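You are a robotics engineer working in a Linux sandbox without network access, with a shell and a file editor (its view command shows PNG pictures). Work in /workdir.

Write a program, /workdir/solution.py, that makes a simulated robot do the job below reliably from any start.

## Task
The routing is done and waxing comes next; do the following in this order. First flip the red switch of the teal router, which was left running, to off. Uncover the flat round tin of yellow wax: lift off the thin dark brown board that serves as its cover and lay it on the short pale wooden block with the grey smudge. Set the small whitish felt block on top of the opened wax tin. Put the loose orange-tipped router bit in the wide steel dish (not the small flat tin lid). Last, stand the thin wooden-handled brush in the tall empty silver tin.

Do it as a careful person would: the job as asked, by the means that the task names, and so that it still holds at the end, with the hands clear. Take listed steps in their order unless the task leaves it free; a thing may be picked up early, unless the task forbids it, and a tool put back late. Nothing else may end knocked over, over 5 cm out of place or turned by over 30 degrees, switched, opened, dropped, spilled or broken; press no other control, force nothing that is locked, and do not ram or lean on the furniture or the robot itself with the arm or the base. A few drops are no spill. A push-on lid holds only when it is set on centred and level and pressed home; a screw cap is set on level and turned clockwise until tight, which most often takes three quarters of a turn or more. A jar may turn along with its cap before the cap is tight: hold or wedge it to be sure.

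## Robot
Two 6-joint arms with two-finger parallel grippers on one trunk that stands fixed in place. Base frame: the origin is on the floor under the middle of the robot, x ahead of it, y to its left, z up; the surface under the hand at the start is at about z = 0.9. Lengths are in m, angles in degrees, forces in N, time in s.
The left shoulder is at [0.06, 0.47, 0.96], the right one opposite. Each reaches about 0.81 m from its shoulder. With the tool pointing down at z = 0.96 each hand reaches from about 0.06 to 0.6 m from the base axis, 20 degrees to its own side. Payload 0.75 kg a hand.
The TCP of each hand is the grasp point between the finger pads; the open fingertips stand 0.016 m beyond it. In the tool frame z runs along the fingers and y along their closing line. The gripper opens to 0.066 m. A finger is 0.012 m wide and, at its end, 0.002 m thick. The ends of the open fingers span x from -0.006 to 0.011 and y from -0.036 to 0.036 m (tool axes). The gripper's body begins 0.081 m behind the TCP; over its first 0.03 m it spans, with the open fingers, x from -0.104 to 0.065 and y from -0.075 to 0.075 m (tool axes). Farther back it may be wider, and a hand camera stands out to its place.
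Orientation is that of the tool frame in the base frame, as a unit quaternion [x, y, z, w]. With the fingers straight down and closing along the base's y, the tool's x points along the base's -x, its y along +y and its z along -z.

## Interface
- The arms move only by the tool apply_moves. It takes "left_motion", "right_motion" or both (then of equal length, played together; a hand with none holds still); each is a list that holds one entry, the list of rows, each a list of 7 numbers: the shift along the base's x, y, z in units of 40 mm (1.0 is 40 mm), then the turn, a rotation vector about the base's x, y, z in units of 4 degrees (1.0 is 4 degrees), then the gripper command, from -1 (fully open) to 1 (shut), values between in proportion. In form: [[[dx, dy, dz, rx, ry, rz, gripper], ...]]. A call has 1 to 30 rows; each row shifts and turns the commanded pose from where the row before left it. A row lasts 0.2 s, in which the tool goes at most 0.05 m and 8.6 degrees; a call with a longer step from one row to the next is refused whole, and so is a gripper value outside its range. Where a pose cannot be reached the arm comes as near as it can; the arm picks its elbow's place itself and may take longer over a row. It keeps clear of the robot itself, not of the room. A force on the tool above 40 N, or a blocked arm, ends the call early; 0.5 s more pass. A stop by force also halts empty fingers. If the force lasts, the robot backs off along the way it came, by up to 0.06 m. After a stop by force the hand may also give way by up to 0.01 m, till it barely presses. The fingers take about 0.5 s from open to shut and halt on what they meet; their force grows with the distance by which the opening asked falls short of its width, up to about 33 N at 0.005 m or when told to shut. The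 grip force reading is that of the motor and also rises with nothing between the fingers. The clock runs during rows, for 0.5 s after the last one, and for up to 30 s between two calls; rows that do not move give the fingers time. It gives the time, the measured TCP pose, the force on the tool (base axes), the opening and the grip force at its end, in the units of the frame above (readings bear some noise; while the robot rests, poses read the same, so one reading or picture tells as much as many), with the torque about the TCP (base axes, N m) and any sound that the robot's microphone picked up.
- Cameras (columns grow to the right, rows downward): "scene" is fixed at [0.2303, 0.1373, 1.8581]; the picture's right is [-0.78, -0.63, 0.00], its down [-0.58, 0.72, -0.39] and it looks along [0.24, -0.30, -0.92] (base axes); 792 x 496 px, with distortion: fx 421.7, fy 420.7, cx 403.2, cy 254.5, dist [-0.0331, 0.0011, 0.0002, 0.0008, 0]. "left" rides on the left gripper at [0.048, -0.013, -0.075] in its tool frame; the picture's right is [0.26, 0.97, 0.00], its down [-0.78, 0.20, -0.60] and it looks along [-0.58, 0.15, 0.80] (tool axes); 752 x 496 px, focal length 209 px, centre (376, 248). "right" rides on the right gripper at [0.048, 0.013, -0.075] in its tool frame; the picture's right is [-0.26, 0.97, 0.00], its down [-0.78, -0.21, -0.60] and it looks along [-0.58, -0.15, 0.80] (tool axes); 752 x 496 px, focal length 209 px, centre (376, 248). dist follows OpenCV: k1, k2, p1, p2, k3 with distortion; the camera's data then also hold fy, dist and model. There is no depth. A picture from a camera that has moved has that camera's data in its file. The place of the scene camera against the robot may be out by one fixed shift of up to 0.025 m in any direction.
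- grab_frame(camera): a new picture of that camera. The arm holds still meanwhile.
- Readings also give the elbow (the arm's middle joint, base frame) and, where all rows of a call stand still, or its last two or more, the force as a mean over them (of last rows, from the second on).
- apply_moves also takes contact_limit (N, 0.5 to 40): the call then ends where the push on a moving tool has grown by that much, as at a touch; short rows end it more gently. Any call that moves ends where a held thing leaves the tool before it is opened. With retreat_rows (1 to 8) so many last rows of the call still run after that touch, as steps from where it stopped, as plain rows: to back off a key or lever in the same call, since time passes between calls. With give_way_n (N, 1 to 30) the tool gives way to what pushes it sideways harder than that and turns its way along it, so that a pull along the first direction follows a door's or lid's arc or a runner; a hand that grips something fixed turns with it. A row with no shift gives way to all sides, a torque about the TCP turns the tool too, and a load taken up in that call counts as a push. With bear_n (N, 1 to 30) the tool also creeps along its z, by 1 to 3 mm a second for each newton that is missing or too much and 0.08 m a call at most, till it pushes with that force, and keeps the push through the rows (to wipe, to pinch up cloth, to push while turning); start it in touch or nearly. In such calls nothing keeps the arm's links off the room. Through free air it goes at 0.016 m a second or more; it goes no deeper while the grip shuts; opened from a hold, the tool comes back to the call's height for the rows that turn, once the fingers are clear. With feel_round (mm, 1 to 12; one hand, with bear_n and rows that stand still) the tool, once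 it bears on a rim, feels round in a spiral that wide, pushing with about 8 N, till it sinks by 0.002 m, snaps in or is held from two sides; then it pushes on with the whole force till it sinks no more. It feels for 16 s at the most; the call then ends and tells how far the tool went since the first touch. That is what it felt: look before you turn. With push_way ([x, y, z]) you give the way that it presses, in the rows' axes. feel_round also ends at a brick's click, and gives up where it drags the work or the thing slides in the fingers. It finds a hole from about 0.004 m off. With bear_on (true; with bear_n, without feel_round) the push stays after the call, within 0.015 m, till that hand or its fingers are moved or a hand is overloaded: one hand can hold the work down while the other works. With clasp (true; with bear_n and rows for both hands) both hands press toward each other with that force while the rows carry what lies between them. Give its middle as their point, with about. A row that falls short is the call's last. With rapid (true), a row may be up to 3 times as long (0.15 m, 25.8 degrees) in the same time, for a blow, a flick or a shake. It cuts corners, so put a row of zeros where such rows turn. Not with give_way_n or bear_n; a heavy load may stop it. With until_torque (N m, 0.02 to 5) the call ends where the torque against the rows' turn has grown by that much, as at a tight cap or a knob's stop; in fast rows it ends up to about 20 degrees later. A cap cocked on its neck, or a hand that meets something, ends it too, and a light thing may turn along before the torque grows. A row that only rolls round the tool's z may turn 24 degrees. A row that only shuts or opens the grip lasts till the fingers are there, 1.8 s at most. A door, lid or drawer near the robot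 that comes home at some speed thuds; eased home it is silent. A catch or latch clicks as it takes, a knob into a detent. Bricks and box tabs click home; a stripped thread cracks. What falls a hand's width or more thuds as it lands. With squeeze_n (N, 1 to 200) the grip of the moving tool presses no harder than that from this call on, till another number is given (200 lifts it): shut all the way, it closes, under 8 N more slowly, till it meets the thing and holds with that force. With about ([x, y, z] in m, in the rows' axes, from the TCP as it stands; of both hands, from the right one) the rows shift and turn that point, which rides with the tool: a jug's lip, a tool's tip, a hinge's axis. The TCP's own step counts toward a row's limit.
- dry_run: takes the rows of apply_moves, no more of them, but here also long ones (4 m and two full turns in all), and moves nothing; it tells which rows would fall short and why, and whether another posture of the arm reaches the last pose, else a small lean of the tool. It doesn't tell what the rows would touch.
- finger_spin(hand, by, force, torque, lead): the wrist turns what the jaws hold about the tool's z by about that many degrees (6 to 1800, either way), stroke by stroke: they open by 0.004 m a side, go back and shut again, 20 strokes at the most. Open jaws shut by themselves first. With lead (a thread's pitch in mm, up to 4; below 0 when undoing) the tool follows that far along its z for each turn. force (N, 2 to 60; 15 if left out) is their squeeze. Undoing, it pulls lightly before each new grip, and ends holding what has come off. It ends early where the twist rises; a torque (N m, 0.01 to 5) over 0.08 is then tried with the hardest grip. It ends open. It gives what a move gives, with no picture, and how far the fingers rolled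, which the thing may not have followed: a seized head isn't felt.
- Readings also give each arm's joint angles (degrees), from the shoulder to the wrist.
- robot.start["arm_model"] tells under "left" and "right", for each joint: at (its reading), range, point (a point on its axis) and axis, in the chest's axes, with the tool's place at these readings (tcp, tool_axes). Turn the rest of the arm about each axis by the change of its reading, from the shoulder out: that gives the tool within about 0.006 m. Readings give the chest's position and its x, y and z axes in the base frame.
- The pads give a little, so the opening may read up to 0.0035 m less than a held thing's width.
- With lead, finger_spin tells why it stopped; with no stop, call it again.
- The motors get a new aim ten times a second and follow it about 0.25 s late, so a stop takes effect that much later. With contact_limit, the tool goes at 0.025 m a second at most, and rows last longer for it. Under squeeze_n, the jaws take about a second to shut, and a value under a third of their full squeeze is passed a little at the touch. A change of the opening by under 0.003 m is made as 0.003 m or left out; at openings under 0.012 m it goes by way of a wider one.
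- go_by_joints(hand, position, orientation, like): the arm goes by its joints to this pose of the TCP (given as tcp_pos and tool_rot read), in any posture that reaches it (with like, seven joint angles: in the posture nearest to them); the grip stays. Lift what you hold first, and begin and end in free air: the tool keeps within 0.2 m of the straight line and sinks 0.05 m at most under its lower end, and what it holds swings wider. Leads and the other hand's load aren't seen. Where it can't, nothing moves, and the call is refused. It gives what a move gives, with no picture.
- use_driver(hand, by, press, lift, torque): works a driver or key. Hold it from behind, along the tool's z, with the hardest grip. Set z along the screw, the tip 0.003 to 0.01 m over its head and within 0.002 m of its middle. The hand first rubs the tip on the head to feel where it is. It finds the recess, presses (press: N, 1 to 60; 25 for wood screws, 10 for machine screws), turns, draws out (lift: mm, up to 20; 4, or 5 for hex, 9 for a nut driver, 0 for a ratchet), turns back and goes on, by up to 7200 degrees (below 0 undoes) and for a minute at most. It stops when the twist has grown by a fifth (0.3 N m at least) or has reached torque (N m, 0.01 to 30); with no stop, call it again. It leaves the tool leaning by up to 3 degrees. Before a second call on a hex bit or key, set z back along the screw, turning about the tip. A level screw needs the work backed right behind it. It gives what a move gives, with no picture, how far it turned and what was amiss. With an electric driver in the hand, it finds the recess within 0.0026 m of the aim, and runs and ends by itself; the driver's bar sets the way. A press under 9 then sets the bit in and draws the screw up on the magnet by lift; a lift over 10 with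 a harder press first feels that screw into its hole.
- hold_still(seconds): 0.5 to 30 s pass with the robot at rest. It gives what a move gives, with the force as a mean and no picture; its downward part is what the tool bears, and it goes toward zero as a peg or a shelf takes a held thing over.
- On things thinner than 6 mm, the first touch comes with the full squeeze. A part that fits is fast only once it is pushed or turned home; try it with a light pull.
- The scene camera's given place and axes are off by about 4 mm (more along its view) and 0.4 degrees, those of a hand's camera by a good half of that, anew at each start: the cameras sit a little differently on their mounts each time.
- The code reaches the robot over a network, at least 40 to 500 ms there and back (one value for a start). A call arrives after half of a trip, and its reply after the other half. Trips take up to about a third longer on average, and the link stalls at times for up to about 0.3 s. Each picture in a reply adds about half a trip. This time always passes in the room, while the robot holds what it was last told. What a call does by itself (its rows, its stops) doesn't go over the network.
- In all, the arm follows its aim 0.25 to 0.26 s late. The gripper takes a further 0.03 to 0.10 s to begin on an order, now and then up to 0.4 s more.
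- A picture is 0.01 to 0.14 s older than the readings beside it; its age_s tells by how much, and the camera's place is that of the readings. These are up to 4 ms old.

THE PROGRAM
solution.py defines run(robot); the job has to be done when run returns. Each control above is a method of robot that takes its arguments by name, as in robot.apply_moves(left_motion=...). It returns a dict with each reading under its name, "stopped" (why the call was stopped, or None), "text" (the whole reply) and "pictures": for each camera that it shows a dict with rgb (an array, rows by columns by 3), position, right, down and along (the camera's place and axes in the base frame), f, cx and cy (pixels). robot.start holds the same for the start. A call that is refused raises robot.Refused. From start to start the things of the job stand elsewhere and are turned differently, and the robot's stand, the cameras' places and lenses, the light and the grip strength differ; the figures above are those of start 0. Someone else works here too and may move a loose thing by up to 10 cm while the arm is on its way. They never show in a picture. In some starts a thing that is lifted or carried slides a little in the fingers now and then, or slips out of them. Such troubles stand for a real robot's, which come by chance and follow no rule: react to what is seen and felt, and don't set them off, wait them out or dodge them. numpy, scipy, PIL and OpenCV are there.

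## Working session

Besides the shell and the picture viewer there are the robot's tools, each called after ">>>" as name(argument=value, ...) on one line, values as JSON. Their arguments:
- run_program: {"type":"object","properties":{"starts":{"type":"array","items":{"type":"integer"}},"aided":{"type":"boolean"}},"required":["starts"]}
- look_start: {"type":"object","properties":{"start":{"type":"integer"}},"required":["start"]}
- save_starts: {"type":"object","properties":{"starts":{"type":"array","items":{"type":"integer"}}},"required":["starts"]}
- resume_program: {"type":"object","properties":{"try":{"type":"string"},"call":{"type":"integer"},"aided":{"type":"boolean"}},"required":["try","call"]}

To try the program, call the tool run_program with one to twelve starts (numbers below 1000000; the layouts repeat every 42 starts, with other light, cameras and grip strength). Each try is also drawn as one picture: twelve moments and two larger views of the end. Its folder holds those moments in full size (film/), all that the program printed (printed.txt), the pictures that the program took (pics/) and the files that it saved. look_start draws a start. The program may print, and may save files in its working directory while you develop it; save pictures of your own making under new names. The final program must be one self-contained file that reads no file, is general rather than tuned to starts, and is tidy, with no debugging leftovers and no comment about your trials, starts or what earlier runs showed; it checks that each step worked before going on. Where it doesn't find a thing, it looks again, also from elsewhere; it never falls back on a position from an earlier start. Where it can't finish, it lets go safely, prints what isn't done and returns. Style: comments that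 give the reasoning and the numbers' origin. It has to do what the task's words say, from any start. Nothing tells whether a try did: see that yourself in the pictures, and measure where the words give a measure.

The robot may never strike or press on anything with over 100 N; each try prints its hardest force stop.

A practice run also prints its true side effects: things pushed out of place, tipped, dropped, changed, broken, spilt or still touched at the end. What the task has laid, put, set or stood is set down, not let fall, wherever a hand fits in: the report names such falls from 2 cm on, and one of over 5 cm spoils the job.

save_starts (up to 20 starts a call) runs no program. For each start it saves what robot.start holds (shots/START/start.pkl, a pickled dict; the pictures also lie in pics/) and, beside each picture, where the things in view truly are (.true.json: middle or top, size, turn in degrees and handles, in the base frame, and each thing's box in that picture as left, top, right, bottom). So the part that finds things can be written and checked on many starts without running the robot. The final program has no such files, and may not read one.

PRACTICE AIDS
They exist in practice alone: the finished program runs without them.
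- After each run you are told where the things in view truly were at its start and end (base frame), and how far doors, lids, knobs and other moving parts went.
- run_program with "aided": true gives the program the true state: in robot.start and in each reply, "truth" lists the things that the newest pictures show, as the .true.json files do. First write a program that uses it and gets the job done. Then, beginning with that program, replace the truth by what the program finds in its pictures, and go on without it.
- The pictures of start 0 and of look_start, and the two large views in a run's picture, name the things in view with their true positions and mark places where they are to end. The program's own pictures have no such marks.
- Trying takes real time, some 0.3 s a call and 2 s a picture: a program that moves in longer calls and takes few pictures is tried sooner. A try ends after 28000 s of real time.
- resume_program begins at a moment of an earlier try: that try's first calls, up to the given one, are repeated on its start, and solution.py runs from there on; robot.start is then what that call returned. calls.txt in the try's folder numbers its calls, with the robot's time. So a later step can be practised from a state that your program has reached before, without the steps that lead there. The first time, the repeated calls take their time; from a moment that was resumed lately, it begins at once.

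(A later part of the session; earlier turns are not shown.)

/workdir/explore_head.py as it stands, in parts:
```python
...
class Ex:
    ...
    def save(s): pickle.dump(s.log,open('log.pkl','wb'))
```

>>> run_program(starts=[241,242,243,244,245,246,247,248,249,250,251,252], aided=false)

```text
start 241: the program ran to its end; ended at 252 s after 127 calls; force stops 0; side effects: none; picture: runs/023_start241/film.png
truly, at the start (base frame, m): router switch middle [0.504, 0.0, 1.04], turned to 24.0 degrees (shut -24.0, open 24.0); walnut scrap middle [0.46, 0.19, 0.936], turned -90.0 degrees; maple offcut middle [0.633, 0.281, 0.91], turned 129.0 degrees; hard felt block middle [0.474, 0.047, 0.91], turned -35.0 degrees; open wax tin middle [0.46, 0.19, 0.915], turned -90.0 degrees; widest router bit middle [0.559, -0.143, 0.93], turned 6.0 degrees; steel parts dish middle [0.438, -0.291, 0.921], turned 143.0 degrees; glue brush middle [0.352, 0.063, 0.904], turned -115.0 degrees; brush tin middle [0.654, -0.169, 0.942], turned 59.0 degrees; blue-banded battery middle [0.55, 0.0, 1.099], turned -90.0 degrees; plunge router middle [0.55, 0.0, 1.005], turned -90.0 degrees; router base middle [0.549, -0.001, 0.912], slid to -0.0 (shut 0.0, open 0.014)
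truly, at the end (base frame, m): router switch middle [0.504, 0.0, 1.03], turned to -24.0 degrees (shut -24.0, open 24.0); walnut scrap middle [0.634, 0.282, 0.926], turned -51.0 degrees; maple offcut middle [0.633, 0.281, 0.91], turned 129.0 degrees; hard felt block middle [0.459, 0.19, 0.94], turned -37.0 degrees; open wax tin middle [0.46, 0.19, 0.915], turned -90.0 degrees; widest router bit middle [0.447, -0.295, 0.923], turned 104.0 degrees; steel parts dish middle [0.438, -0.291, 0.921], turned 143.0 degrees; glue brush middle [0.656, -0.168, 0.99], turned 9.0 degrees; brush tin middle [0.654, -0.169, 0.942], turned 59.0 degrees; glue-specked bar clamp middle [0.366, 0.636, 0.917], turned -95.0 degrees; glue-specked bar clamp trigger middle [0.379, 0.592, 0.917], turned to -0.0 degrees (shut 0.0, open 20.0); glue-specked bar clamp release lever middle [0.388, 0.629, 0.917], turned to -0.0 degrees (shut 0.0, open 10.0); steel rule middle [0.46, 0.657, 0.921], turned -148.0 degrees; glue-specked bar clamp bar middle [0.5, 0.646, 0.917], slid to 0.1159 (shut 0.0, open 0.198)
truly, parts that move: router switch turns from -24 (shut) to 24 (open) degrees: 24 at the start, -24 to 24 on the way, -24 at the end; router base slides from 0 (shut) to 14 (open) mm: -0 at the start, -0 to 0.9 on the way, -0 at the end; glue-specked bar clamp trigger turns from 0 (shut) to 20 (open) degrees: -0 at the start, -0 to -0 on the way, -0 at the end; glue-specked bar clamp release lever turns from 0 (shut) to 10 (open) degrees: -0 at the start, -0 to -0 on the way, -0 at the end; glue-specked bar clamp bar slides from 0 (shut) to 198 (open) mm: 115.9 at the start, 115.9 to 115.9 on the way, 115.9 at the end; router bit turns from 0 (shut) to 360 (open) degrees: 168766 at the start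, 168766 to 202464 on the way, 202464 at the end
All done.

start 242: the program ran to its end; ended at 351 s after 147 calls; force stops 0; side effects: none; picture: runs/023_start242/film.png
truly, at the start (base frame, m): router switch middle [0.504, 0.0, 1.04], turned to 24.0 degrees (shut -24.0, open 24.0); walnut scrap middle [0.46, 0.19, 0.936], turned -90.0 degrees; maple offcut middle [0.726, 0.246, 0.91], turned 33.0 degrees; hard felt block middle [0.354, 0.069, 0.91], turned 56.0 degrees; open wax tin middle [0.46, 0.19, 0.915], turned -90.0 degrees; widest router bit middle [0.42, -0.131, 0.93], turned -160.0 degrees; steel parts dish middle [0.47, -0.25, 0.921], turned -90.0 degrees; glue brush middle [0.338, -0.256, 0.904], turned 77.0 degrees; brush tin middle [0.626, -0.259, 0.942], turned -161.0 degrees; blue-banded battery middle [0.55, 0.0, 1.099], turned -90.0 degrees; plunge router middle [0.55, 0.0, 1.005], turned -90.0 degrees; router base middle [0.549, -0.001, 0.912], slid to -0.0 (shut 0.0, open 0.014)
truly, at the end (base frame, m): router switch middle [0.504, 0.0, 1.03], turned to -24.0 degrees (shut -24.0, open 24.0); walnut scrap middle [0.727, 0.248, 0.926], turned 4.0 degrees; maple offcut middle [0.726, 0.246, 0.91], turned 33.0 degrees; hard felt block middle [0.459, 0.19, 0.94], turned -70.0 degrees; open wax tin middle [0.46, 0.19, 0.915], turned -90.0 degrees; widest router bit middle [0.478, -0.246, 0.923], turned -45.0 degrees; steel parts dish middle [0.47, -0.25, 0.921], turned -90.0 degrees; glue brush middle [0.624, -0.263, 0.99], turned -22.0 degrees; brush tin middle [0.626, -0.259, 0.942], turned -161.0 degrees; glue-specked bar clamp middle [0.366, 0.636, 0.917], turned -95.0 degrees; glue-specked bar clamp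 trigger middle [0.379, 0.592, 0.917], turned to -0.0 degrees (shut 0.0, open 20.0); glue-specked bar clamp release lever middle [0.388, 0.629, 0.917], turned to -0.0 degrees (shut 0.0, open 10.0); steel rule middle [0.46, 0.657, 0.921], turned -148.0 degrees; glue-specked bar clamp bar middle [0.5, 0.646, 0.917], slid to 0.1159 (shut 0.0, open 0.198)
truly, parts that move: router switch turns from -24 (shut) to 24 (open) degrees: 24 at the start, -24 to 24 on the way, -24 at the end; router base slides from 0 (shut) to 14 (open) mm: -0 at the start, -0 to 1.1 on the way, -0 at the end; glue-specked bar clamp trigger turns from 0 (shut) to 20 (open) degrees: -0 at the start, -0 to -0 on the way, -0 at the end; glue-specked bar clamp release lever turns from 0 (shut) to 10 (open) degrees: -0 at the start, -0 to -0 on the way, -0 at the end; glue-specked bar clamp bar slides from 0 (shut) to 198 (open) mm: 115.9 at the start, 115.9 to 115.9 on the way, 115.9 at the end; router bit turns from 0 (shut) to 360 (open) degrees: 176781 at the start, 176781 to 211776 on the way, 211776 at the end
Trouble: stopped in row 5 (right hand): the held thing left the tool; the commanded pose is now the measured one
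All done.

start 243: the program ran to its end; ended at 258 s after 132 calls; force stops 0; side effects: none; picture: runs/023_start243/film.png
truly, at the start (base frame, m): router switch middle [0.454, 0.0, 1.04], turned to 24.0 degrees (shut -24.0, open 24.0); walnut scrap middle [0.41, 0.19, 0.936], turned -90.0 degrees; maple offcut middle [0.53, 0.29, 0.91], turned -179.0 degrees; hard felt block middle [0.32, 0.099, 0.91], turned 61.0 degrees; open wax tin middle [0.41, 0.19, 0.915], turned -90.0 degrees; widest router bit middle [0.5, -0.196, 0.93], turned 45.0 degrees; steel parts dish middle [0.467, -0.325, 0.921], turned 103.0 degrees; glue brush middle [0.283, -0.223, 0.904], turned 94.0 degrees; brush tin middle [0.635, -0.174, 0.942], turned 159.0 degrees; blue-banded battery middle [0.5, 0.0, 1.099], turned -90.0 degrees; glue-specked bar clamp trigger middle [0.329, 0.592, 0.917], turned to -0.0 degrees (shut 0.0, open 20.0); glue-specked bar clamp release lever middle [0.338, 0.629, 0.917], turned to -0.0 degrees (shut 0.0, open 10.0); glue-specked bar clamp middle [0.316, 0.636, 0.917], turned -95.0 degrees; plunge router middle [0.5, 0.0, 1.005], turned -90.0 degrees; steel rule middle [0.41, 0.657, 0.921], turned -148.0 degrees; glue-specked bar clamp bar middle [0.45, 0.646, 0.917], slid to 0.1159 (shut 0.0, open 0.198)
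truly, at the end (base frame, m): router switch middle [0.454, 0.0, 1.03], turned to -24.0 degrees (shut -24.0, open 24.0); walnut scrap middle [0.53, 0.291, 0.926], turned -177.0 degrees; maple offcut middle [0.53, 0.29, 0.91], turned -179.0 degrees; hard felt block middle [0.41, 0.192, 0.94], turned 178.0 degrees; open wax tin middle [0.41, 0.19, 0.915], turned -90.0 degrees; widest router bit middle [0.472, -0.323, 0.923], turned 103.0 degrees; steel parts dish middle [0.467, -0.325, 0.921], turned 103.0 degrees; glue brush middle [0.656, -0.176, 0.98], turned 3.0 degrees; brush tin middle [0.635, -0.174, 0.942], turned 159.0 degrees; glue-specked bar clamp middle [0.316, 0.636, 0.917], turned -95.0 degrees; glue-specked bar clamp trigger middle [0.329, 0.592, 0.917], turned to -0.0 degrees (shut 0.0, open 20.0); glue-specked bar clamp release lever middle [0.338, 0.629, 0.917], turned to -0.0 degrees (shut 0.0, open 10.0); steel rule middle [0.41, 0.657, 0.921], turned -148.0 degrees; glue-specked bar clamp bar middle [0.45, 0.646, 0.917], slid to 0.1159 (shut 0.0, open 0.198); wax tin lid middle [0.559, -0.475, 0.904], turned -90.0 degrees
truly, parts that move: router switch turns from -24 (shut) to 24 (open) degrees: 24 at the start, -24 to 24 on the way, -24 at the end; glue-specked bar clamp trigger turns from 0 (shut) to 20 (open) degrees: -0 at the start, -0 to -0 on the way, -0 at the end; glue-specked bar clamp release lever turns from 0 (shut) to 10 (open) degrees: -0 at the start, -0 to -0 on the way, -0 at the end; glue-specked bar clamp bar slides from 0 (shut) to 198 (open) mm: 115.9 at the start, 115.9 to 115.9 on the way, 115.9 at the end; router bit turns from 0 (shut) to 360 (open) degrees: 93266.5 at the start, 93266.5 to 192885 on the way, 192885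 at the end; router base slides from 0 (shut) to 14 (open) mm: -0 at the start, -0 to -0 on the way, -0 at the end
All done.

start 244: the program ran to its end; ended at 279 s after 129 calls; force stops 0; side effects: none; picture: runs/023_start244/film.png
truly, at the start (base frame, m): router switch middle [0.504, 0.1, 1.04], turned to 24.0 degrees (shut -24.0, open 24.0); walnut scrap middle [0.46, 0.29, 0.936], turned -90.0 degrees; maple offcut middle [0.72, 0.418, 0.91], turned -68.0 degrees; hard felt block middle [0.555, 0.227, 0.91], turned 172.0 degrees; open wax tin middle [0.46, 0.29, 0.915], turned -90.0 degrees; widest router bit middle [0.527, -0.064, 0.93], turned -138.0 degrees; steel parts dish middle [0.44, -0.198, 0.921], turned 141.0 degrees; glue brush middle [0.352, 0.104, 0.904], turned -76.0 degrees; brush tin middle [0.666, -0.181, 0.942], turned -4.0 degrees; blue-banded battery middle [0.55, 0.1, 1.099], turned -90.0 degrees; plunge router middle [0.55, 0.1, 1.005], turned -90.0 degrees; router base middle [0.549, 0.099, 0.912], slid to -0.0 (shut 0.0, open 0.014); wax tin lid middle [0.609, -0.375, 0.904], turned -90.0 degrees
truly, at the end (base frame, m): router switch middle [0.504, 0.1, 1.03], turned to -24.0 degrees (shut -24.0, open 24.0); walnut scrap middle [0.72, 0.417, 0.926], turned -23.0 degrees; maple offcut middle [0.72, 0.418, 0.91], turned -68.0 degrees; hard felt block middle [0.46, 0.293, 0.94], turned 66.0 degrees; open wax tin middle [0.46, 0.29, 0.915], turned -89.0 degrees; widest router bit middle [0.446, -0.2, 0.923], turned 41.0 degrees; steel parts dish middle [0.44, -0.198, 0.921], turned 141.0 degrees; glue brush middle [0.649, -0.194, 0.979], turned -137.0 degrees; brush tin middle [0.666, -0.181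, 0.942], turned -4.0 degrees; glue-specked bar clamp trigger middle [0.379, 0.692, 0.917], turned to -0.0 degrees (shut 0.0, open 20.0); glue-specked bar clamp middle [0.366, 0.736, 0.917], turned -95.0 degrees; glue-specked bar clamp release lever middle [0.388, 0.729, 0.917], turned to -0.0 degrees (shut 0.0, open 10.0); steel rule middle [0.46, 0.757, 0.921], turned -148.0 degrees; glue-specked bar clamp bar middle [0.5, 0.746, 0.917], slid to 0.1159 (shut 0.0, open 0.198)
truly, parts that move: router switch turns from -24 (shut) to 24 (open) degrees: 24 at the start, -24 to 24 on the way, -24 at the end; router base slides from 0 (shut) to 14 (open) mm: -0 at the start, -0 to 0.1 on the way, -0 at the end; glue-specked bar clamp trigger turns from 0 (shut) to 20 (open) degrees: -0 at the start, -0 to -0 on the way, -0 at the end; glue-specked bar clamp release lever turns from 0 (shut) to 10 (open) degrees: -0 at the start, -0 to -0 on the way, -0 at the end; glue-specked bar clamp bar slides from 0 (shut) to 198 (open) mm: 115.9 at the start, 115.9 to 115.9 on the way, 115.9 at the end; router bit turns from 0 (shut) to 360 (open) degrees: 157590 at the start, 157590 to 192087 on the way, 192087 at the end
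All done.

start 245: the program ran to its end; ended at 266 s after 135 calls; force stops 0; side effects: none; picture: runs/023_start245/film.png
truly, at the start (base frame, m): router switch middle [0.504, 0.0, 1.04], turned to 24.0 degrees (shut -24.0, open 24.0); walnut scrap middle [0.46, 0.19, 0.936], turned -90.0 degrees; maple offcut middle [0.631, 0.259, 0.91], turned 74.0 degrees; hard felt block middle [0.482, 0.06, 0.91], turned -172.0 degrees; open wax tin middle [0.46, 0.19, 0.915], turned -90.0 degrees; widest router bit middle [0.559, -0.131, 0.93], turned -9.0 degrees; steel parts dish middle [0.389, -0.275, 0.921], turned -89.0 degrees; glue brush middle [0.437, -0.063, 0.904], turned -70.0 degrees; brush tin middle [0.594, -0.294, 0.942], turned -152.0 degrees; blue-banded battery middle [0.55, 0.0, 1.099], turned -90.0 degrees; plunge router middle [0.55, 0.0, 1.005], turned -90.0 degrees; router base middle [0.549, -0.001, 0.912], slid to -0.0 (shut 0.0, open 0.014)
truly, at the end (base frame, m): router switch middle [0.504, 0.0, 1.03], turned to -24.0 degrees (shut -24.0, open 24.0); walnut scrap middle [0.632, 0.258, 0.926], turned -45.0 degrees; maple offcut middle [0.631, 0.259, 0.91], turned 74.0 degrees; hard felt block middle [0.457, 0.19, 0.94], turned 151.0 degrees; open wax tin middle [0.46, 0.19, 0.915], turned -90.0 degrees; widest router bit middle [0.395, -0.267, 0.923], turned 136.0 degrees; steel parts dish middle [0.389, -0.275, 0.921], turned -89.0 degrees; glue brush middle [0.592, -0.295, 0.99], turned -152.0 degrees; brush tin middle [0.594, -0.294, 0.942], turned -152.0 degrees; glue-specked bar clamp middle [0.366, 0.636, 0.917], turned -95.0 degrees; glue-specked bar clamp trigger middle [0.379, 0.592, 0.917], turned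 to -0.0 degrees (shut 0.0, open 20.0); glue-specked bar clamp release lever middle [0.388, 0.629, 0.917], turned to -0.0 degrees (shut 0.0, open 10.0); steel rule middle [0.46, 0.657, 0.921], turned -148.0 degrees; glue-specked bar clamp bar middle [0.5, 0.646, 0.917], slid to 0.1159 (shut 0.0, open 0.198)
truly, parts that move: router switch turns from -24 (shut) to 24 (open) degrees: 24 at the start, -24 to 24 on the way, -24 at the end; router base slides from 0 (shut) to 14 (open) mm: -0 at the start, -0 to -0 on the way, -0 at the end; glue-specked bar clamp trigger turns from 0 (shut) to 20 (open) degrees: -0 at the start, -0 to -0 on the way, -0 at the end; glue-specked bar clamp release lever turns from 0 (shut) to 10 (open) degrees: -0 at the start, -0 to -0 on the way, -0 at the end; glue-specked bar clamp bar slides from 0 (shut) to 198 (open) mm: 115.9 at the start, 115.9 to 115.9 on the way, 115.9 at the end; router bit turns from 0 (shut) to 360 (open) degrees: 165406 at the start, 165406 to 193350 on the way, 193350 at the end
Trouble: stopped in row 5 (right hand): the held thing left the tool; the commanded pose is now the measured one
All done.

start 246: the program ran to its end; ended at 293 s after 146 calls; force stops 0; side effects: none; picture: runs/023_start246/film.png
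truly, at the start (base frame, m): router switch middle [0.504, 0.1, 1.04], turned to 24.0 degrees (shut -24.0, open 24.0); walnut scrap middle [0.46, 0.29, 0.936], turned -90.0 degrees; maple offcut middle [0.622, 0.371, 0.91], turned 52.0 degrees; hard felt block middle [0.461, 0.037, 0.91], turned -124.0 degrees; open wax tin middle [0.46, 0.29, 0.915], turned -90.0 degrees; widest router bit middle [0.402, -0.064, 0.93], turned -82.0 degrees; steel parts dish middle [0.411, -0.188, 0.921], turned -28.0 degrees; glue brush middle [0.346, 0.159, 0.904], turned -120.0 degrees; brush tin middle [0.627, -0.104, 0.942], turned 112.0 degrees; glue-specked bar clamp middle [0.366, 0.736, 0.917], turned -95.0 degrees; glue-specked bar clamp trigger middle [0.379, 0.692, 0.917], turned to -0.0 degrees (shut 0.0, open 20.0); glue-specked bar clamp release lever middle [0.388, 0.729, 0.917], turned to -0.0 degrees (shut 0.0, open 10.0); steel rule middle [0.46, 0.757, 0.921], turned -148.0 degrees; glue-specked bar clamp bar middle [0.5, 0.746, 0.917], slid to 0.1159 (shut 0.0, open 0.198); wax tin lid middle [0.609, -0.375, 0.904], turned -90.0 degrees
truly, at the end (base frame, m): router switch middle [0.504, 0.1, 1.03], turned to -24.0 degrees (shut -24.0, open 24.0); walnut scrap middle [0.622, 0.372, 0.926], turned 37.0 degrees; maple offcut middle [0.622, 0.371, 0.91], turned 52.0 degrees; hard felt block middle [0.461, 0.289, 0.94], turned -162.0 degrees; open wax tin middle [0.46, 0.29, 0.915], turned -90.0 degrees; widest router bit middle [0.416, -0.178, 0.923], turned 152.0 degrees; steel parts dish middle [0.411, -0.188, 0.921], turned -28.0 degrees; glue brush middle [0.614, -0.12, 0.978], turned -130.0 degrees; brush tin middle [0.627, -0.104, 0.942], turned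 112.0 degrees; glue-specked bar clamp trigger middle [0.379, 0.692, 0.917], turned to -0.0 degrees (shut 0.0, open 20.0); glue-specked bar clamp middle [0.366, 0.736, 0.917], turned -95.0 degrees; glue-specked bar clamp release lever middle [0.388, 0.729, 0.917], turned to -0.0 degrees (shut 0.0, open 10.0); steel rule middle [0.46, 0.757, 0.921], turned -148.0 degrees; glue-specked bar clamp bar middle [0.5, 0.746, 0.917], slid to 0.1159 (shut 0.0, open 0.198)
truly, parts that move: router switch turns from -24 (shut) to 24 (open) degrees: 24 at the start, -24 to 24 on the way, -24 at the end; glue-specked bar clamp trigger turns from 0 (shut) to 20 (open) degrees: -0 at the start, -0 to -0 on the way, -0 at the end; glue-specked bar clamp release lever turns from 0 (shut) to 10 (open) degrees: -0 at the start, -0 to -0 on the way, -0 at the end; glue-specked bar clamp bar slides from 0 (shut) to 198 (open) mm: 115.9 at the start, 115.9 to 115.9 on the way, 115.9 at the end; router base slides from 0 (shut) to 14 (open) mm: -0 at the start, -0 to 1.5 on the way, -0 at the end; router bit turns from 0 (shut) to 360 (open) degrees: 171493 at the start, 171493 to 198738 on the way, 198738 at the end; third cabinet top drawer slides from 0 (shut) to 380 (open) mm: -0 at the start, -0 to -0 on the way, -0 at the end
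Trouble: stopped in row 20 (left hand): the held thing left the tool; the commanded pose is now the measured one
All done.

start 247: the program ran to its end; ended at 346 s after 135 calls; force stops 0; side effects: none; picture: runs/023_start247/film.png
truly, at the start (base frame, m): router switch middle [0.504, 0.0, 1.04], turned to 24.0 degrees (shut -24.0, open 24.0); walnut scrap middle [0.46, 0.19, 0.936], turned -90.0 degrees; maple offcut middle [0.634, 0.225, 0.91], turned -30.0 degrees; hard felt block middle [0.47, 0.079, 0.91], turned 169.0 degrees; open wax tin middle [0.46, 0.19, 0.915], turned -90.0 degrees; widest router bit middle [0.511, -0.127, 0.93], turned -96.0 degrees; steel parts dish middle [0.44, -0.341, 0.921], turned -110.0 degrees; glue brush middle [0.337, 0.033, 0.904], turned -118.0 degrees; brush tin middle [0.718, -0.154, 0.942], turned 74.0 degrees; blue-banded battery middle [0.55, 0.0, 1.099], turned -90.0 degrees; plunge router middle [0.55, 0.0, 1.005], turned -90.0 degrees; router base middle [0.549, -0.001, 0.912], slid to -0.0 (shut 0.0, open 0.014)
truly, at the end (base frame, m): router switch middle [0.504, -0.001, 1.03], turned to -24.0 degrees (shut -24.0, open 24.0); walnut scrap middle [0.636, 0.222, 0.926], turned 1.0 degrees; maple offcut middle [0.635, 0.222, 0.91], turned -30.0 degrees; hard felt block middle [0.457, 0.188, 0.94], turned 123.0 degrees; open wax tin middle [0.457, 0.189, 0.915], turned -88.0 degrees; widest router bit middle [0.441, -0.33, 0.923], turned 102.0 degrees; steel parts dish middle [0.44, -0.341, 0.921], turned -110.0 degrees; glue brush middle [0.703, -0.168, 0.979], turned -136.0 degrees; brush tin middle [0.718, -0.154, 0.942], turned 75.0 degrees; glue-specked bar clamp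 middle [0.366, 0.636, 0.917], turned -95.0 degrees; glue-specked bar clamp trigger middle [0.379, 0.592, 0.917], turned to -0.0 degrees (shut 0.0, open 20.0); glue-specked bar clamp release lever middle [0.388, 0.629, 0.917], turned to -0.0 degrees (shut 0.0, open 10.0); steel rule middle [0.46, 0.657, 0.921], turned -148.0 degrees; glue-specked bar clamp bar middle [0.5, 0.646, 0.917], slid to 0.1159 (shut 0.0, open 0.198)
truly, parts that move: router switch turns from -24 (shut) to 24 (open) degrees: 24 at the start, -24 to 24 on the way, -24 at the end; router base slides from 0 (shut) to 14 (open) mm: -0 at the start, -0 to 2.1 on the way, -0 at the end; glue-specked bar clamp trigger turns from 0 (shut) to 20 (open) degrees: -0 at the start, -0 to -0 on the way, -0 at the end; glue-specked bar clamp release lever turns from 0 (shut) to 10 (open) degrees: -0 at the start, -0 to -0 on the way, -0 at the end; glue-specked bar clamp bar slides from 0 (shut) to 198 (open) mm: 115.9 at the start, 115.9 to 115.9 on the way, 115.9 at the end; router bit turns from 0 (shut) to 360 (open) degrees: 181038 at the start, 181038 to 209648 on the way, 209648 at the end
All done.

start 248: the program ran to its end; ended at 298 s after 146 calls; force stops 0; side effects: none; picture: runs/023_start248/film.png
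truly, at the start (base frame, m): router switch middle [0.554, 0.05, 1.04], turned to 24.0 degrees (shut -24.0, open 24.0); walnut scrap middle [0.51, 0.24, 0.936], turned -90.0 degrees; maple offcut middle [0.654, 0.318, 0.91], turned 123.0 degrees; hard felt block middle [0.499, 0.028, 0.91], turned -111.0 degrees; open wax tin middle [0.51, 0.24, 0.915], turned -90.0 degrees; widest router bit middle [0.497, -0.07, 0.93], turned -22.0 degrees; steel parts dish middle [0.478, -0.287, 0.921], turned -177.0 degrees; glue brush middle [0.383, -0.094, 0.904], turned 63.0 degrees; brush tin middle [0.671, -0.223, 0.942], turned 150.0 degrees; blue-banded battery middle [0.6, 0.05, 1.099], turned -90.0 degrees; plunge router middle [0.6, 0.05, 1.005], turned -90.0 degrees; router base middle [0.599, 0.049, 0.912], slid to -0.0 (shut 0.0, open 0.014)
truly, at the end (base frame, m): router switch middle [0.554, 0.05, 1.03], turned to -24.0 degrees (shut -24.0, open 24.0); walnut scrap middle [0.654, 0.317, 0.926], turned -42.0 degrees; maple offcut middle [0.653, 0.317, 0.91], turned 123.0 degrees; hard felt block middle [0.504, 0.237, 0.94], turned -51.0 degrees; open wax tin middle [0.505, 0.236, 0.915], turned -89.0 degrees; widest router bit middle [0.488, -0.285, 0.923], turned 136.0 degrees; steel parts dish middle [0.478, -0.287, 0.921], turned -177.0 degrees; glue brush middle [0.681, -0.205, 0.978], turned 61.0 degrees; brush tin middle [0.671, -0.223, 0.942], turned 150.0 degrees; glue-specked bar clamp middle [0.416, 0.686, 0.917], turned -95.0 degrees; glue-specked bar clamp trigger middle [0.429, 0.642, 0.917], turned to -0.0 degrees (shut 0.0, open 20.0); glue-specked bar clamp release lever middle [0.438, 0.679, 0.917], turned to -0.0 degrees (shut 0.0, open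 10.0); steel rule middle [0.51, 0.707, 0.921], turned -148.0 degrees; glue-specked bar clamp bar middle [0.55, 0.696, 0.917], slid to 0.1159 (shut 0.0, open 0.198)
truly, parts that move: router switch turns from -24 (shut) to 24 (open) degrees: 24 at the start, -24 to 24 on the way, -24 at the end; router base slides from 0 (shut) to 14 (open) mm: -0 at the start, -0 to 4 on the way, -0 at the end; glue-specked bar clamp trigger turns from 0 (shut) to 20 (open) degrees: -0 at the start, -0 to -0 on the way, -0 at the end; glue-specked bar clamp release lever turns from 0 (shut) to 10 (open) degrees: -0 at the start, -0 to -0 on the way, -0 at the end; glue-specked bar clamp bar slides from 0 (shut) to 198 (open) mm: 115.9 at the start, 115.9 to 115.9 on the way, 115.9 at the end; router bit turns from 0 (shut) to 360 (open) degrees: 98953.9 at the start, 98953.9 to 206056 on the way, 206056 at the end
All done.

start 249: the program ran to its end; ended at 295 s after 127 calls; force stops 0; side effects: none; picture: runs/023_start249/film.png
truly, at the start (base frame, m): router switch middle [0.504, 0.05, 1.04], turned to 24.0 degrees (shut -24.0, open 24.0); walnut scrap middle [0.46, 0.24, 0.936], turned -90.0 degrees; maple offcut middle [0.583, 0.227, 0.91], turned 86.0 degrees; hard felt block middle [0.463, 0.049, 0.91], turned -75.0 degrees; open wax tin middle [0.46, 0.24, 0.915], turned -90.0 degrees; widest router bit middle [0.477, -0.041, 0.93], turned -69.0 degrees; steel parts dish middle [0.436, -0.239, 0.921], turned 34.0 degrees; glue brush middle [0.321, -0.017, 0.904], turned -77.0 degrees; brush tin middle [0.679, -0.127, 0.942], turned -120.0 degrees; blue-banded battery middle [0.55, 0.05, 1.099], turned -90.0 degrees; plunge router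 middle [0.55, 0.05, 1.005], turned -90.0 degrees; router base middle [0.549, 0.049, 0.912], slid to -0.0 (shut 0.0, open 0.014)
truly, at the end (base frame, m): router switch middle [0.504, 0.05, 1.03], turned to -24.0 degrees (shut -24.0, open 24.0); walnut scrap middle [0.582, 0.226, 0.926], turned -64.0 degrees; maple offcut middle [0.579, 0.225, 0.91], turned 86.0 degrees; hard felt block middle [0.462, 0.236, 0.94], turned 50.0 degrees; open wax tin middle [0.462, 0.239, 0.915], turned -90.0 degrees; widest router bit middle [0.437, -0.244, 0.923], turned 14.0 degrees; steel parts dish middle [0.436, -0.239, 0.921], turned 34.0 degrees; glue brush middle [0.679, -0.127, 0.99], turned 56.0 degrees; brush tin middle [0.679, -0.127, 0.942], turned -120.0 degrees; glue-specked bar clamp trigger middle [0.379, 0.642, 0.917], turned to -0.0 degrees (shut 0.0, open 20.0); glue-specked bar clamp middle [0.366, 0.686, 0.917], turned -95.0 degrees; glue-specked bar clamp release lever middle [0.388, 0.679, 0.917], turned to -0.0 degrees (shut 0.0, open 10.0); steel rule middle [0.46, 0.707, 0.921], turned -148.0 degrees; glue-specked bar clamp bar middle [0.5, 0.696, 0.917], slid to 0.1159 (shut 0.0, open 0.198)
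truly, parts that move: router switch turns from -24 (shut) to 24 (open) degrees: 24 at the start, -24 to 24 on the way, -24 at the end; router base slides from 0 (shut) to 14 (open) mm: -0 at the start, -0 to 1.7 on the way, -0 at the end; glue-specked bar clamp trigger turns from 0 (shut) to 20 (open) degrees: -0 at the start, -0 to -0 on the way, -0 at the end; glue-specked bar clamp release lever turns from 0 (shut) to 10 (open) degrees: -0 at the start, -0 to -0 on the way, -0 at the end; glue-specked bar clamp bar slides from 0 (shut) to 198 (open) mm: 115.9 at the start, 115.9 to 115.9 on the way, 115.9 at the end; router bit turns from 0 (shut) to 360 (open) degrees: 170495 at the start, 170495 to 214171 on the way, 214171 at the end
All done.

start 250: the program ran to its end; ended at 263 s after 133 calls; force stops 0; side effects: none; picture: runs/023_start250/film.png
truly, at the start (base frame, m): router switch middle [0.504, -0.1, 1.04], turned to 24.0 degrees (shut -24.0, open 24.0); walnut scrap middle [0.46, 0.09, 0.936], turned -90.0 degrees; maple offcut middle [0.615, 0.184, 0.91], turned -109.0 degrees; hard felt block middle [0.446, -0.061, 0.91], turned 100.0 degrees; open wax tin middle [0.46, 0.09, 0.915], turned -90.0 degrees; widest router bit middle [0.39, -0.237, 0.93], turned 146.0 degrees; steel parts dish middle [0.385, -0.397, 0.921], turned -161.0 degrees; glue brush middle [0.523, -0.2, 0.904], turned 136.0 degrees; brush tin middle [0.747, -0.249, 0.942], turned -68.0 degrees; glue-specked bar clamp trigger middle [0.379, 0.492, 0.917], turned to -0.0 degrees (shut 0.0, open 20.0); glue-specked bar clamp middle [0.366, 0.536, 0.917], turned -95.0 degrees; glue-specked bar clamp release lever middle [0.388, 0.529, 0.917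], turned to -0.0 degrees (shut 0.0, open 10.0); blue-banded battery middle [0.55, -0.1, 1.099], turned -90.0 degrees; steel rule middle [0.46, 0.557, 0.921], turned -148.0 degrees; glue-specked bar clamp bar middle [0.5, 0.546, 0.917], slid to 0.1159 (shut 0.0, open 0.198); plunge router middle [0.55, -0.1, 1.005], turned -90.0 degrees
truly, at the end (base frame, m): router switch middle [0.504, -0.1, 1.03], turned to -24.0 degrees (shut -24.0, open 24.0); walnut scrap middle [0.614, 0.182, 0.926], turned -49.0 degrees; maple offcut middle [0.614, 0.183, 0.91], turned -109.0 degrees; hard felt block middle [0.467, 0.09, 0.94], turned 130.0 degrees; open wax tin middle [0.468, 0.089, 0.915], turned -90.0 degrees; widest router bit middle [0.381, -0.39, 0.923], turned 44.0 degrees; steel parts dish middle [0.385, -0.397, 0.921], turned -161.0 degrees; glue brush middle [0.736, -0.263, 0.978], turned -133.0 degrees; brush tin middle [0.75, -0.248, 0.942], turned -69.0 degrees
truly, parts that move: router switch turns from -24 (shut) to 24 (open) degrees: 24 at the start, -24 to 24 on the way, -24 at the end; glue-specked bar clamp trigger turns from 0 (shut) to 20 (open) degrees: -0 at the start, -0 to -0 on the way, -0 at the end; glue-specked bar clamp release lever turns from 0 (shut) to 10 (open) degrees: -0 at the start, -0 to -0 on the way, -0 at the end; glue-specked bar clamp bar slides from 0 (shut) to 198 (open) mm: 115.9 at the start, 115.9 to 115.9 on the way, 115.9 at the end; router base slides from 0 (shut) to 14 (open) mm: -0 at the start, -0 to 0.4 on the way, -0 at the end; router bit turns from 0 (shut) to 360 (open) degrees: 149608 at the start, 149608 to 182175 on the way, 182175 at the end
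All done.

start 251: the program ran to its end; ended at 356 s after 155 calls; force stops 0; side effects: none; picture: runs/023_start251/film.png
truly, at the start (base frame, m): router switch middle [0.504, 0.0, 1.04], turned to 24.0 degrees (shut -24.0, open 24.0); walnut scrap middle [0.46, 0.19, 0.936], turned -90.0 degrees; maple offcut middle [0.68, 0.299, 0.91], turned 168.0 degrees; hard felt block middle [0.475, 0.043, 0.91], turned -122.0 degrees; open wax tin middle [0.46, 0.19, 0.915], turned -90.0 degrees; widest router bit middle [0.462, -0.064, 0.93], turned -95.0 degrees; steel parts dish middle [0.412, -0.305, 0.921], turned 164.0 degrees; glue brush middle [0.337, 0.014, 0.904], turned -68.0 degrees; brush tin middle [0.655, -0.22, 0.942], turned 159.0 degrees; blue-banded battery middle [0.55, 0.0, 1.099], turned -90.0 degrees; plunge router middle [0.55, 0.0, 1.005], turned -90.0 degrees; router base middle [0.549, -0.001, 0.912], slid to -0.0 (shut 0.0, open 0.014)
truly, at the end (base frame, m): router switch middle [0.504, 0.0, 1.03], turned to -24.0 degrees (shut -24.0, open 24.0); walnut scrap middle [0.656, 0.305, 0.926], turned 5.0 degrees; maple offcut middle [0.68, 0.299, 0.91], turned 168.0 degrees; hard felt block middle [0.462, 0.19, 0.94], turned 72.0 degrees; open wax tin middle [0.46, 0.19, 0.915], turned -90.0 degrees; widest router bit middle [0.441, -0.373, 0.923], turned 105.0 degrees; steel parts dish middle [0.439, -0.377, 0.921], turned 165.0 degrees; glue brush middle [0.654, -0.22, 0.99], turned 63.0 degrees; brush tin middle [0.655, -0.22, 0.942], turned 159.0 degrees; glue-specked bar clamp middle [0.366, 0.636, 0.917], turned -95.0 degrees; glue-specked bar clamp trigger middle [0.379, 0.592, 0.917], turned to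 -0.0 degrees (shut 0.0, open 20.0); glue-specked bar clamp release lever middle [0.388, 0.629, 0.917], turned to -0.0 degrees (shut 0.0, open 10.0); steel rule middle [0.46, 0.657, 0.921], turned -148.0 degrees; glue-specked bar clamp bar middle [0.5, 0.646, 0.917], slid to 0.1159 (shut 0.0, open 0.198)
truly, parts that move: router switch turns from -24 (shut) to 24 (open) degrees: 24 at the start, -24 to 24 on the way, -24 at the end; router base slides from 0 (shut) to 14 (open) mm: -0 at the start, -0 to -0 on the way, -0 at the end; glue-specked bar clamp trigger turns from 0 (shut) to 20 (open) degrees: -0 at the start, -0 to -0 on the way, -0 at the end; glue-specked bar clamp release lever turns from 0 (shut) to 10 (open) degrees: -0 at the start, -0 to -0 on the way, -0 at the end; glue-specked bar clamp bar slides from 0 (shut) to 198 (open) mm: 115.9 at the start, 115.9 to 115.9 on the way, 115.9 at the end; router bit turns from 0 (shut) to 360 (open) degrees: 169730 at the start, 169730 to 206255 on the way, 206255 at the end; third cabinet top drawer slides from 0 (shut) to 380 (open) mm: -0 at the start, -0 to -0 on the way, -0 at the end
All done.

start 252: the program ran to its end; ended at 324 s after 147 calls; force stops 0; side effects: none; picture: runs/023_start252/film.png
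truly, at the start (base frame, m): router switch middle [0.504, -0.05, 1.04], turned to 24.0 degrees (shut -24.0, open 24.0); walnut scrap middle [0.46, 0.14, 0.936], turned -90.0 degrees; maple offcut middle [0.661, 0.181, 0.91], turned -21.0 degrees; hard felt block middle [0.534, 0.04, 0.91], turned -141.0 degrees; open wax tin middle [0.46, 0.14, 0.915], turned -90.0 degrees; widest router bit middle [0.365, -0.176, 0.93], turned -23.0 degrees; steel parts dish middle [0.428, -0.304, 0.921], turned -176.0 degrees; glue brush middle [0.52, -0.188, 0.904], turned 176.0 degrees; brush tin middle [0.727, -0.248, 0.942], turned -32.0 degrees; glue-specked bar clamp trigger middle [0.379, 0.542, 0.917], turned to -0.0 degrees (shut 0.0, open 20.0); glue-specked bar clamp middle [0.366, 0.586, 0.917], turned -95.0 degrees; glue-specked bar clamp release lever middle [0.388, 0.579, 0.917], turned to -0.0 degrees (shut 0.0, open 10.0); blue-banded battery middle [0.55, -0.05, 1.099], turned -90.0 degrees; steel rule middle [0.46, 0.607, 0.921], turned -148.0 degrees; plunge router middle [0.55, -0.05, 1.005], turned -90.0 degrees; glue-specked bar clamp bar middle [0.5, 0.596, 0.917], slid to 0.1159 (shut 0.0, open 0.198)
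truly, at the end (base frame, m): router switch middle [0.504, -0.05, 1.03], turned to -24.0 degrees (shut -24.0, open 24.0); walnut scrap middle [0.662, 0.181, 0.926], turned -20.0 degrees; maple offcut middle [0.661, 0.181, 0.91], turned -21.0 degrees; hard felt block middle [0.461, 0.139, 0.94], turned -79.0 degrees; open wax tin middle [0.46, 0.14, 0.915], turned -90.0 degrees; widest router bit middle [0.371, -0.283, 0.938], turned -15.0 degrees; steel parts dish middle [0.428, -0.304, 0.921], turned -176.0 degrees; glue brush middle [0.709, -0.259, 0.978], turned -148.0 degrees; brush tin middle [0.727, -0.248, 0.942], turned -32.0 degrees; glue-specked bar clamp middle [0.366, 0.586, 0.917], turned -95.0 degrees; glue-specked bar clamp release lever middle [0.388, 0.579, 0.917], turned to -0.0 degrees (shut 0.0, open 10.0); glue-specked bar clamp trigger middle [0.379, 0.542, 0.917], turned to -0.0 degrees (shut 0.0, open 20.0); steel rule middle [0.46, 0.607, 0.921], turned -148.0 degrees; glue-specked bar clamp bar middle [0.5, 0.596, 0.917], slid to 0.1159 (shut 0.0, open 0.198)
truly, parts that move: router switch turns from -24 (shut) to 24 (open) degrees: 24 at the start, -24 to 24 on the way, -24 at the end; glue-specked bar clamp trigger turns from 0 (shut) to 20 (open) degrees: -0 at the start, -0 to -0 on the way, -0 at the end; glue-specked bar clamp release lever turns from 0 (shut) to 10 (open) degrees: -0 at the start, -0 to -0 on the way, -0 at the end; glue-specked bar clamp bar slides from 0 (shut) to 198 (open) mm: 115.9 at the start, 115.9 to 115.9 on the way, 115.9 at the end; router base slides from 0 (shut) to 14 (open) mm: -0 at the start, -0 to 2.2 on the way, -0 at the end; router bit turns from 0 (shut) to 360 (open) degrees: 159187 at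 the start, 159187 to 185767 on the way, 185767 at the end
All done.
```

View /workdir/runs/023_start252/film.png

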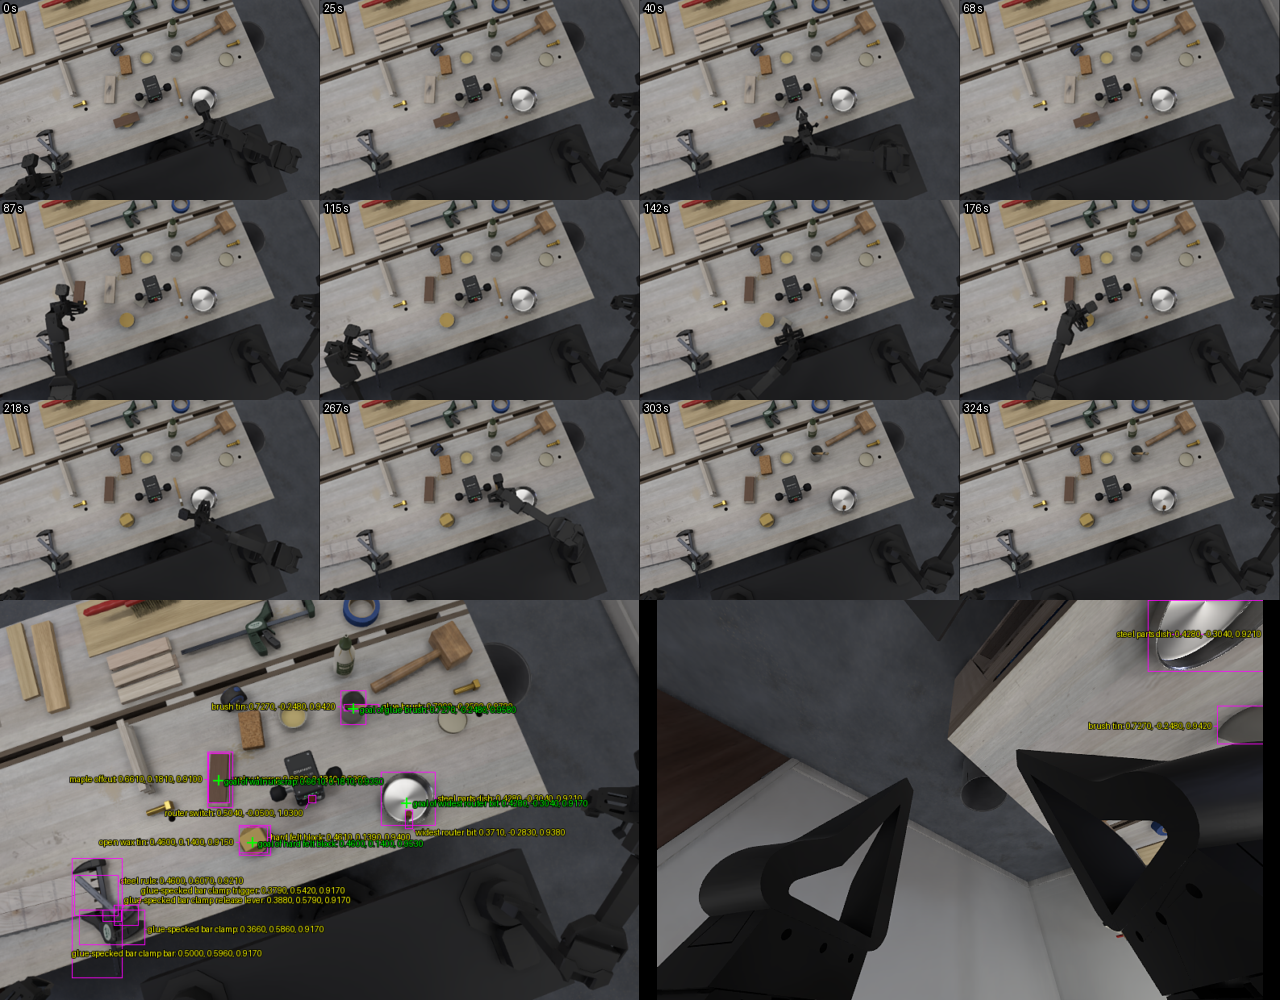

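```bash
cd /workdir && ls runs/023_start252 runs/023_start252/film; ls runs/023_start252/pics | grep png | tr '\n' ' '; cat sheet.py; cut -c1-160 runs/023_start252/calls.txt | sed -n 75,150p
```

```text
runs/023_start252:
calls.txt
film
film.png
pics
printed.txt
solution.py

runs/023_start252/film:
00_0s.png
01_25s.png
02_40s.png
03_68s.png
04_87s.png
05_115s.png
06_142s.png
07_176s.png
08_218s.png
09_267s.png
10_303s.png
11_324s.png
000_left.png 000_right.png 000_scene.png 004_scene.png 007_left.png 011_right.png 014_scene.png 017_right.png 020_right.png 030_right.png 035_scene.png 038_left.png 040_left.png 046_left.png 049_left.png 051_left.png 054_left.png 060_left.png 062_scene.png 068_left.png 071_left.png 080_left.png 084_scene.png 086_left.png 089_left.png 095_left.png 098_left.png 100_left.png 103_left.png 108_left.png 110_scene.png 112_right.png 117_right.png 122_right.png 126_right.png 128_right.png 130_right.png 134_right.png 139_right.png 143_scene.png 145_right.png 148_right.png 154_right.png 157_right.png 159_right.png 162_right.png 167_right.png 170_scene.png 171_scene.png 172_scene.png 174_right.png 176_scene.png import sys,glob
from PIL import Image, ImageDraw
d=glob.glob('runs/%s_start%s'%tuple(sys.argv[1].split('.')))[0]; a,b=int(sys.argv[2]),int(sys.argv[3])
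fs=[f for f in sorted(glob.glob(d+'/pics/*.png')) if a<=int(f.split('/')[-1][:3])<=b]
c=4; w,h=376,248
W=Image.new('RGB',(c*w,h*((len(fs)+c-1)//c)))
for i,f in enumerate(fs):
    im=Image.open(f).convert('RGB').resize((w,h),Image.LANCZOS); ImageDraw.Draw(im).text((4,4),f.split('/')[-1],fill=(255,255,0)); W.paste(im,((i%c)*w,(i//c)*h))
W.save('v/sheet.png')
75 172.7 s grab_frame
76 176.5 s apply_moves
77 176.6 s grab_frame
78 178.4 s apply_moves
79 178.6 s grab_frame
80 180.4 s apply_moves
81 183.1 s apply_moves
82 183.3 s grab_frame
83 185.5 s apply_moves
84 186.8 s apply_moves
85 188.7 s apply_moves
86 188.8 s grab_frame
87 194.0 s apply_moves
88 194.2 s grab_frame
89 200.4 s apply_moves
90 200.6 s grab_frame
91 202.4 s apply_moves
92 204.1 s apply_moves
93 205.4 s apply_moves
94 205.5 s grab_frame
95 207.9 s apply_moves
96 209.2 s apply_moves
97 210.6 s apply_moves
98 212.3 s apply_moves
99 212.5 s grab_frame
100 217.8 s apply_moves
101 222.2 s apply_moves
102 222.4 s grab_frame
103 224.7 s apply_moves
104 224.8 s grab_frame
105 227.1 s apply_moves
106 227.2 s grab_frame
107 230.4 s apply_moves
108 232.9 s apply_moves
109 233.1 s grab_frame
110 234.8 s apply_moves
111 236.1 s apply_moves
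112 238.2 s apply_moves
113 239.5 s apply_moves
114 239.6 s grab_frame
115 248.4 s apply_moves
116 252.5 s apply_moves
117 252.7 s grab_frame
118 259.1 s apply_moves
119 259.3 s grab_frame
120 261.0 s apply_moves
121 262.8 s apply_moves
122 262.9 s grab_frame
123 265.2 s apply_moves
124 266.7 s apply_moves
125 268.2 s apply_moves
126 269.9 s apply_moves
127 270.1 s grab_frame
128 274.4 s apply_moves
129 278.3 s apply_moves
130 278.4 s grab_frame
131 280.4 s apply_moves
132 280.6 s grab_frame
133 286.8 s apply_moves
134 286.9 s grab_frame
135 289.3 s apply_moves
136 290.6 s apply_moves
137 292.7 s apply_moves
138 294.0 s apply_moves
139 294.2 s grab_frame
140 302.9 s apply_moves
141 303.1 s grab_frame
142 306.4 s grab_frame
143 309.8 s grab_frame
144 316.0 s apply_moves
145 316.1 s grab_frame
146 323.8 s apply_moves
147 323.9 s grab_frame
```

```bash
cd /workdir && python3 - <<'E'
from PIL import Image, ImageDraw
d='runs/023_start252/pics/'
fs=['122_right','126_right','128_right','130_right','134_right','139_right']
W=Image.new('RGB',(752*2,496*3))
for i,f in enumerate(fs):
    im=Image.open(d+f+'.png').convert('RGB'); ImageDraw.Draw(im).text((4,4),f,fill=(255,255,0)); W.paste(im,((i%2)*752,(i//2)*496))
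W.save('v/sheet.png')
E
```

```text
(no output)
```

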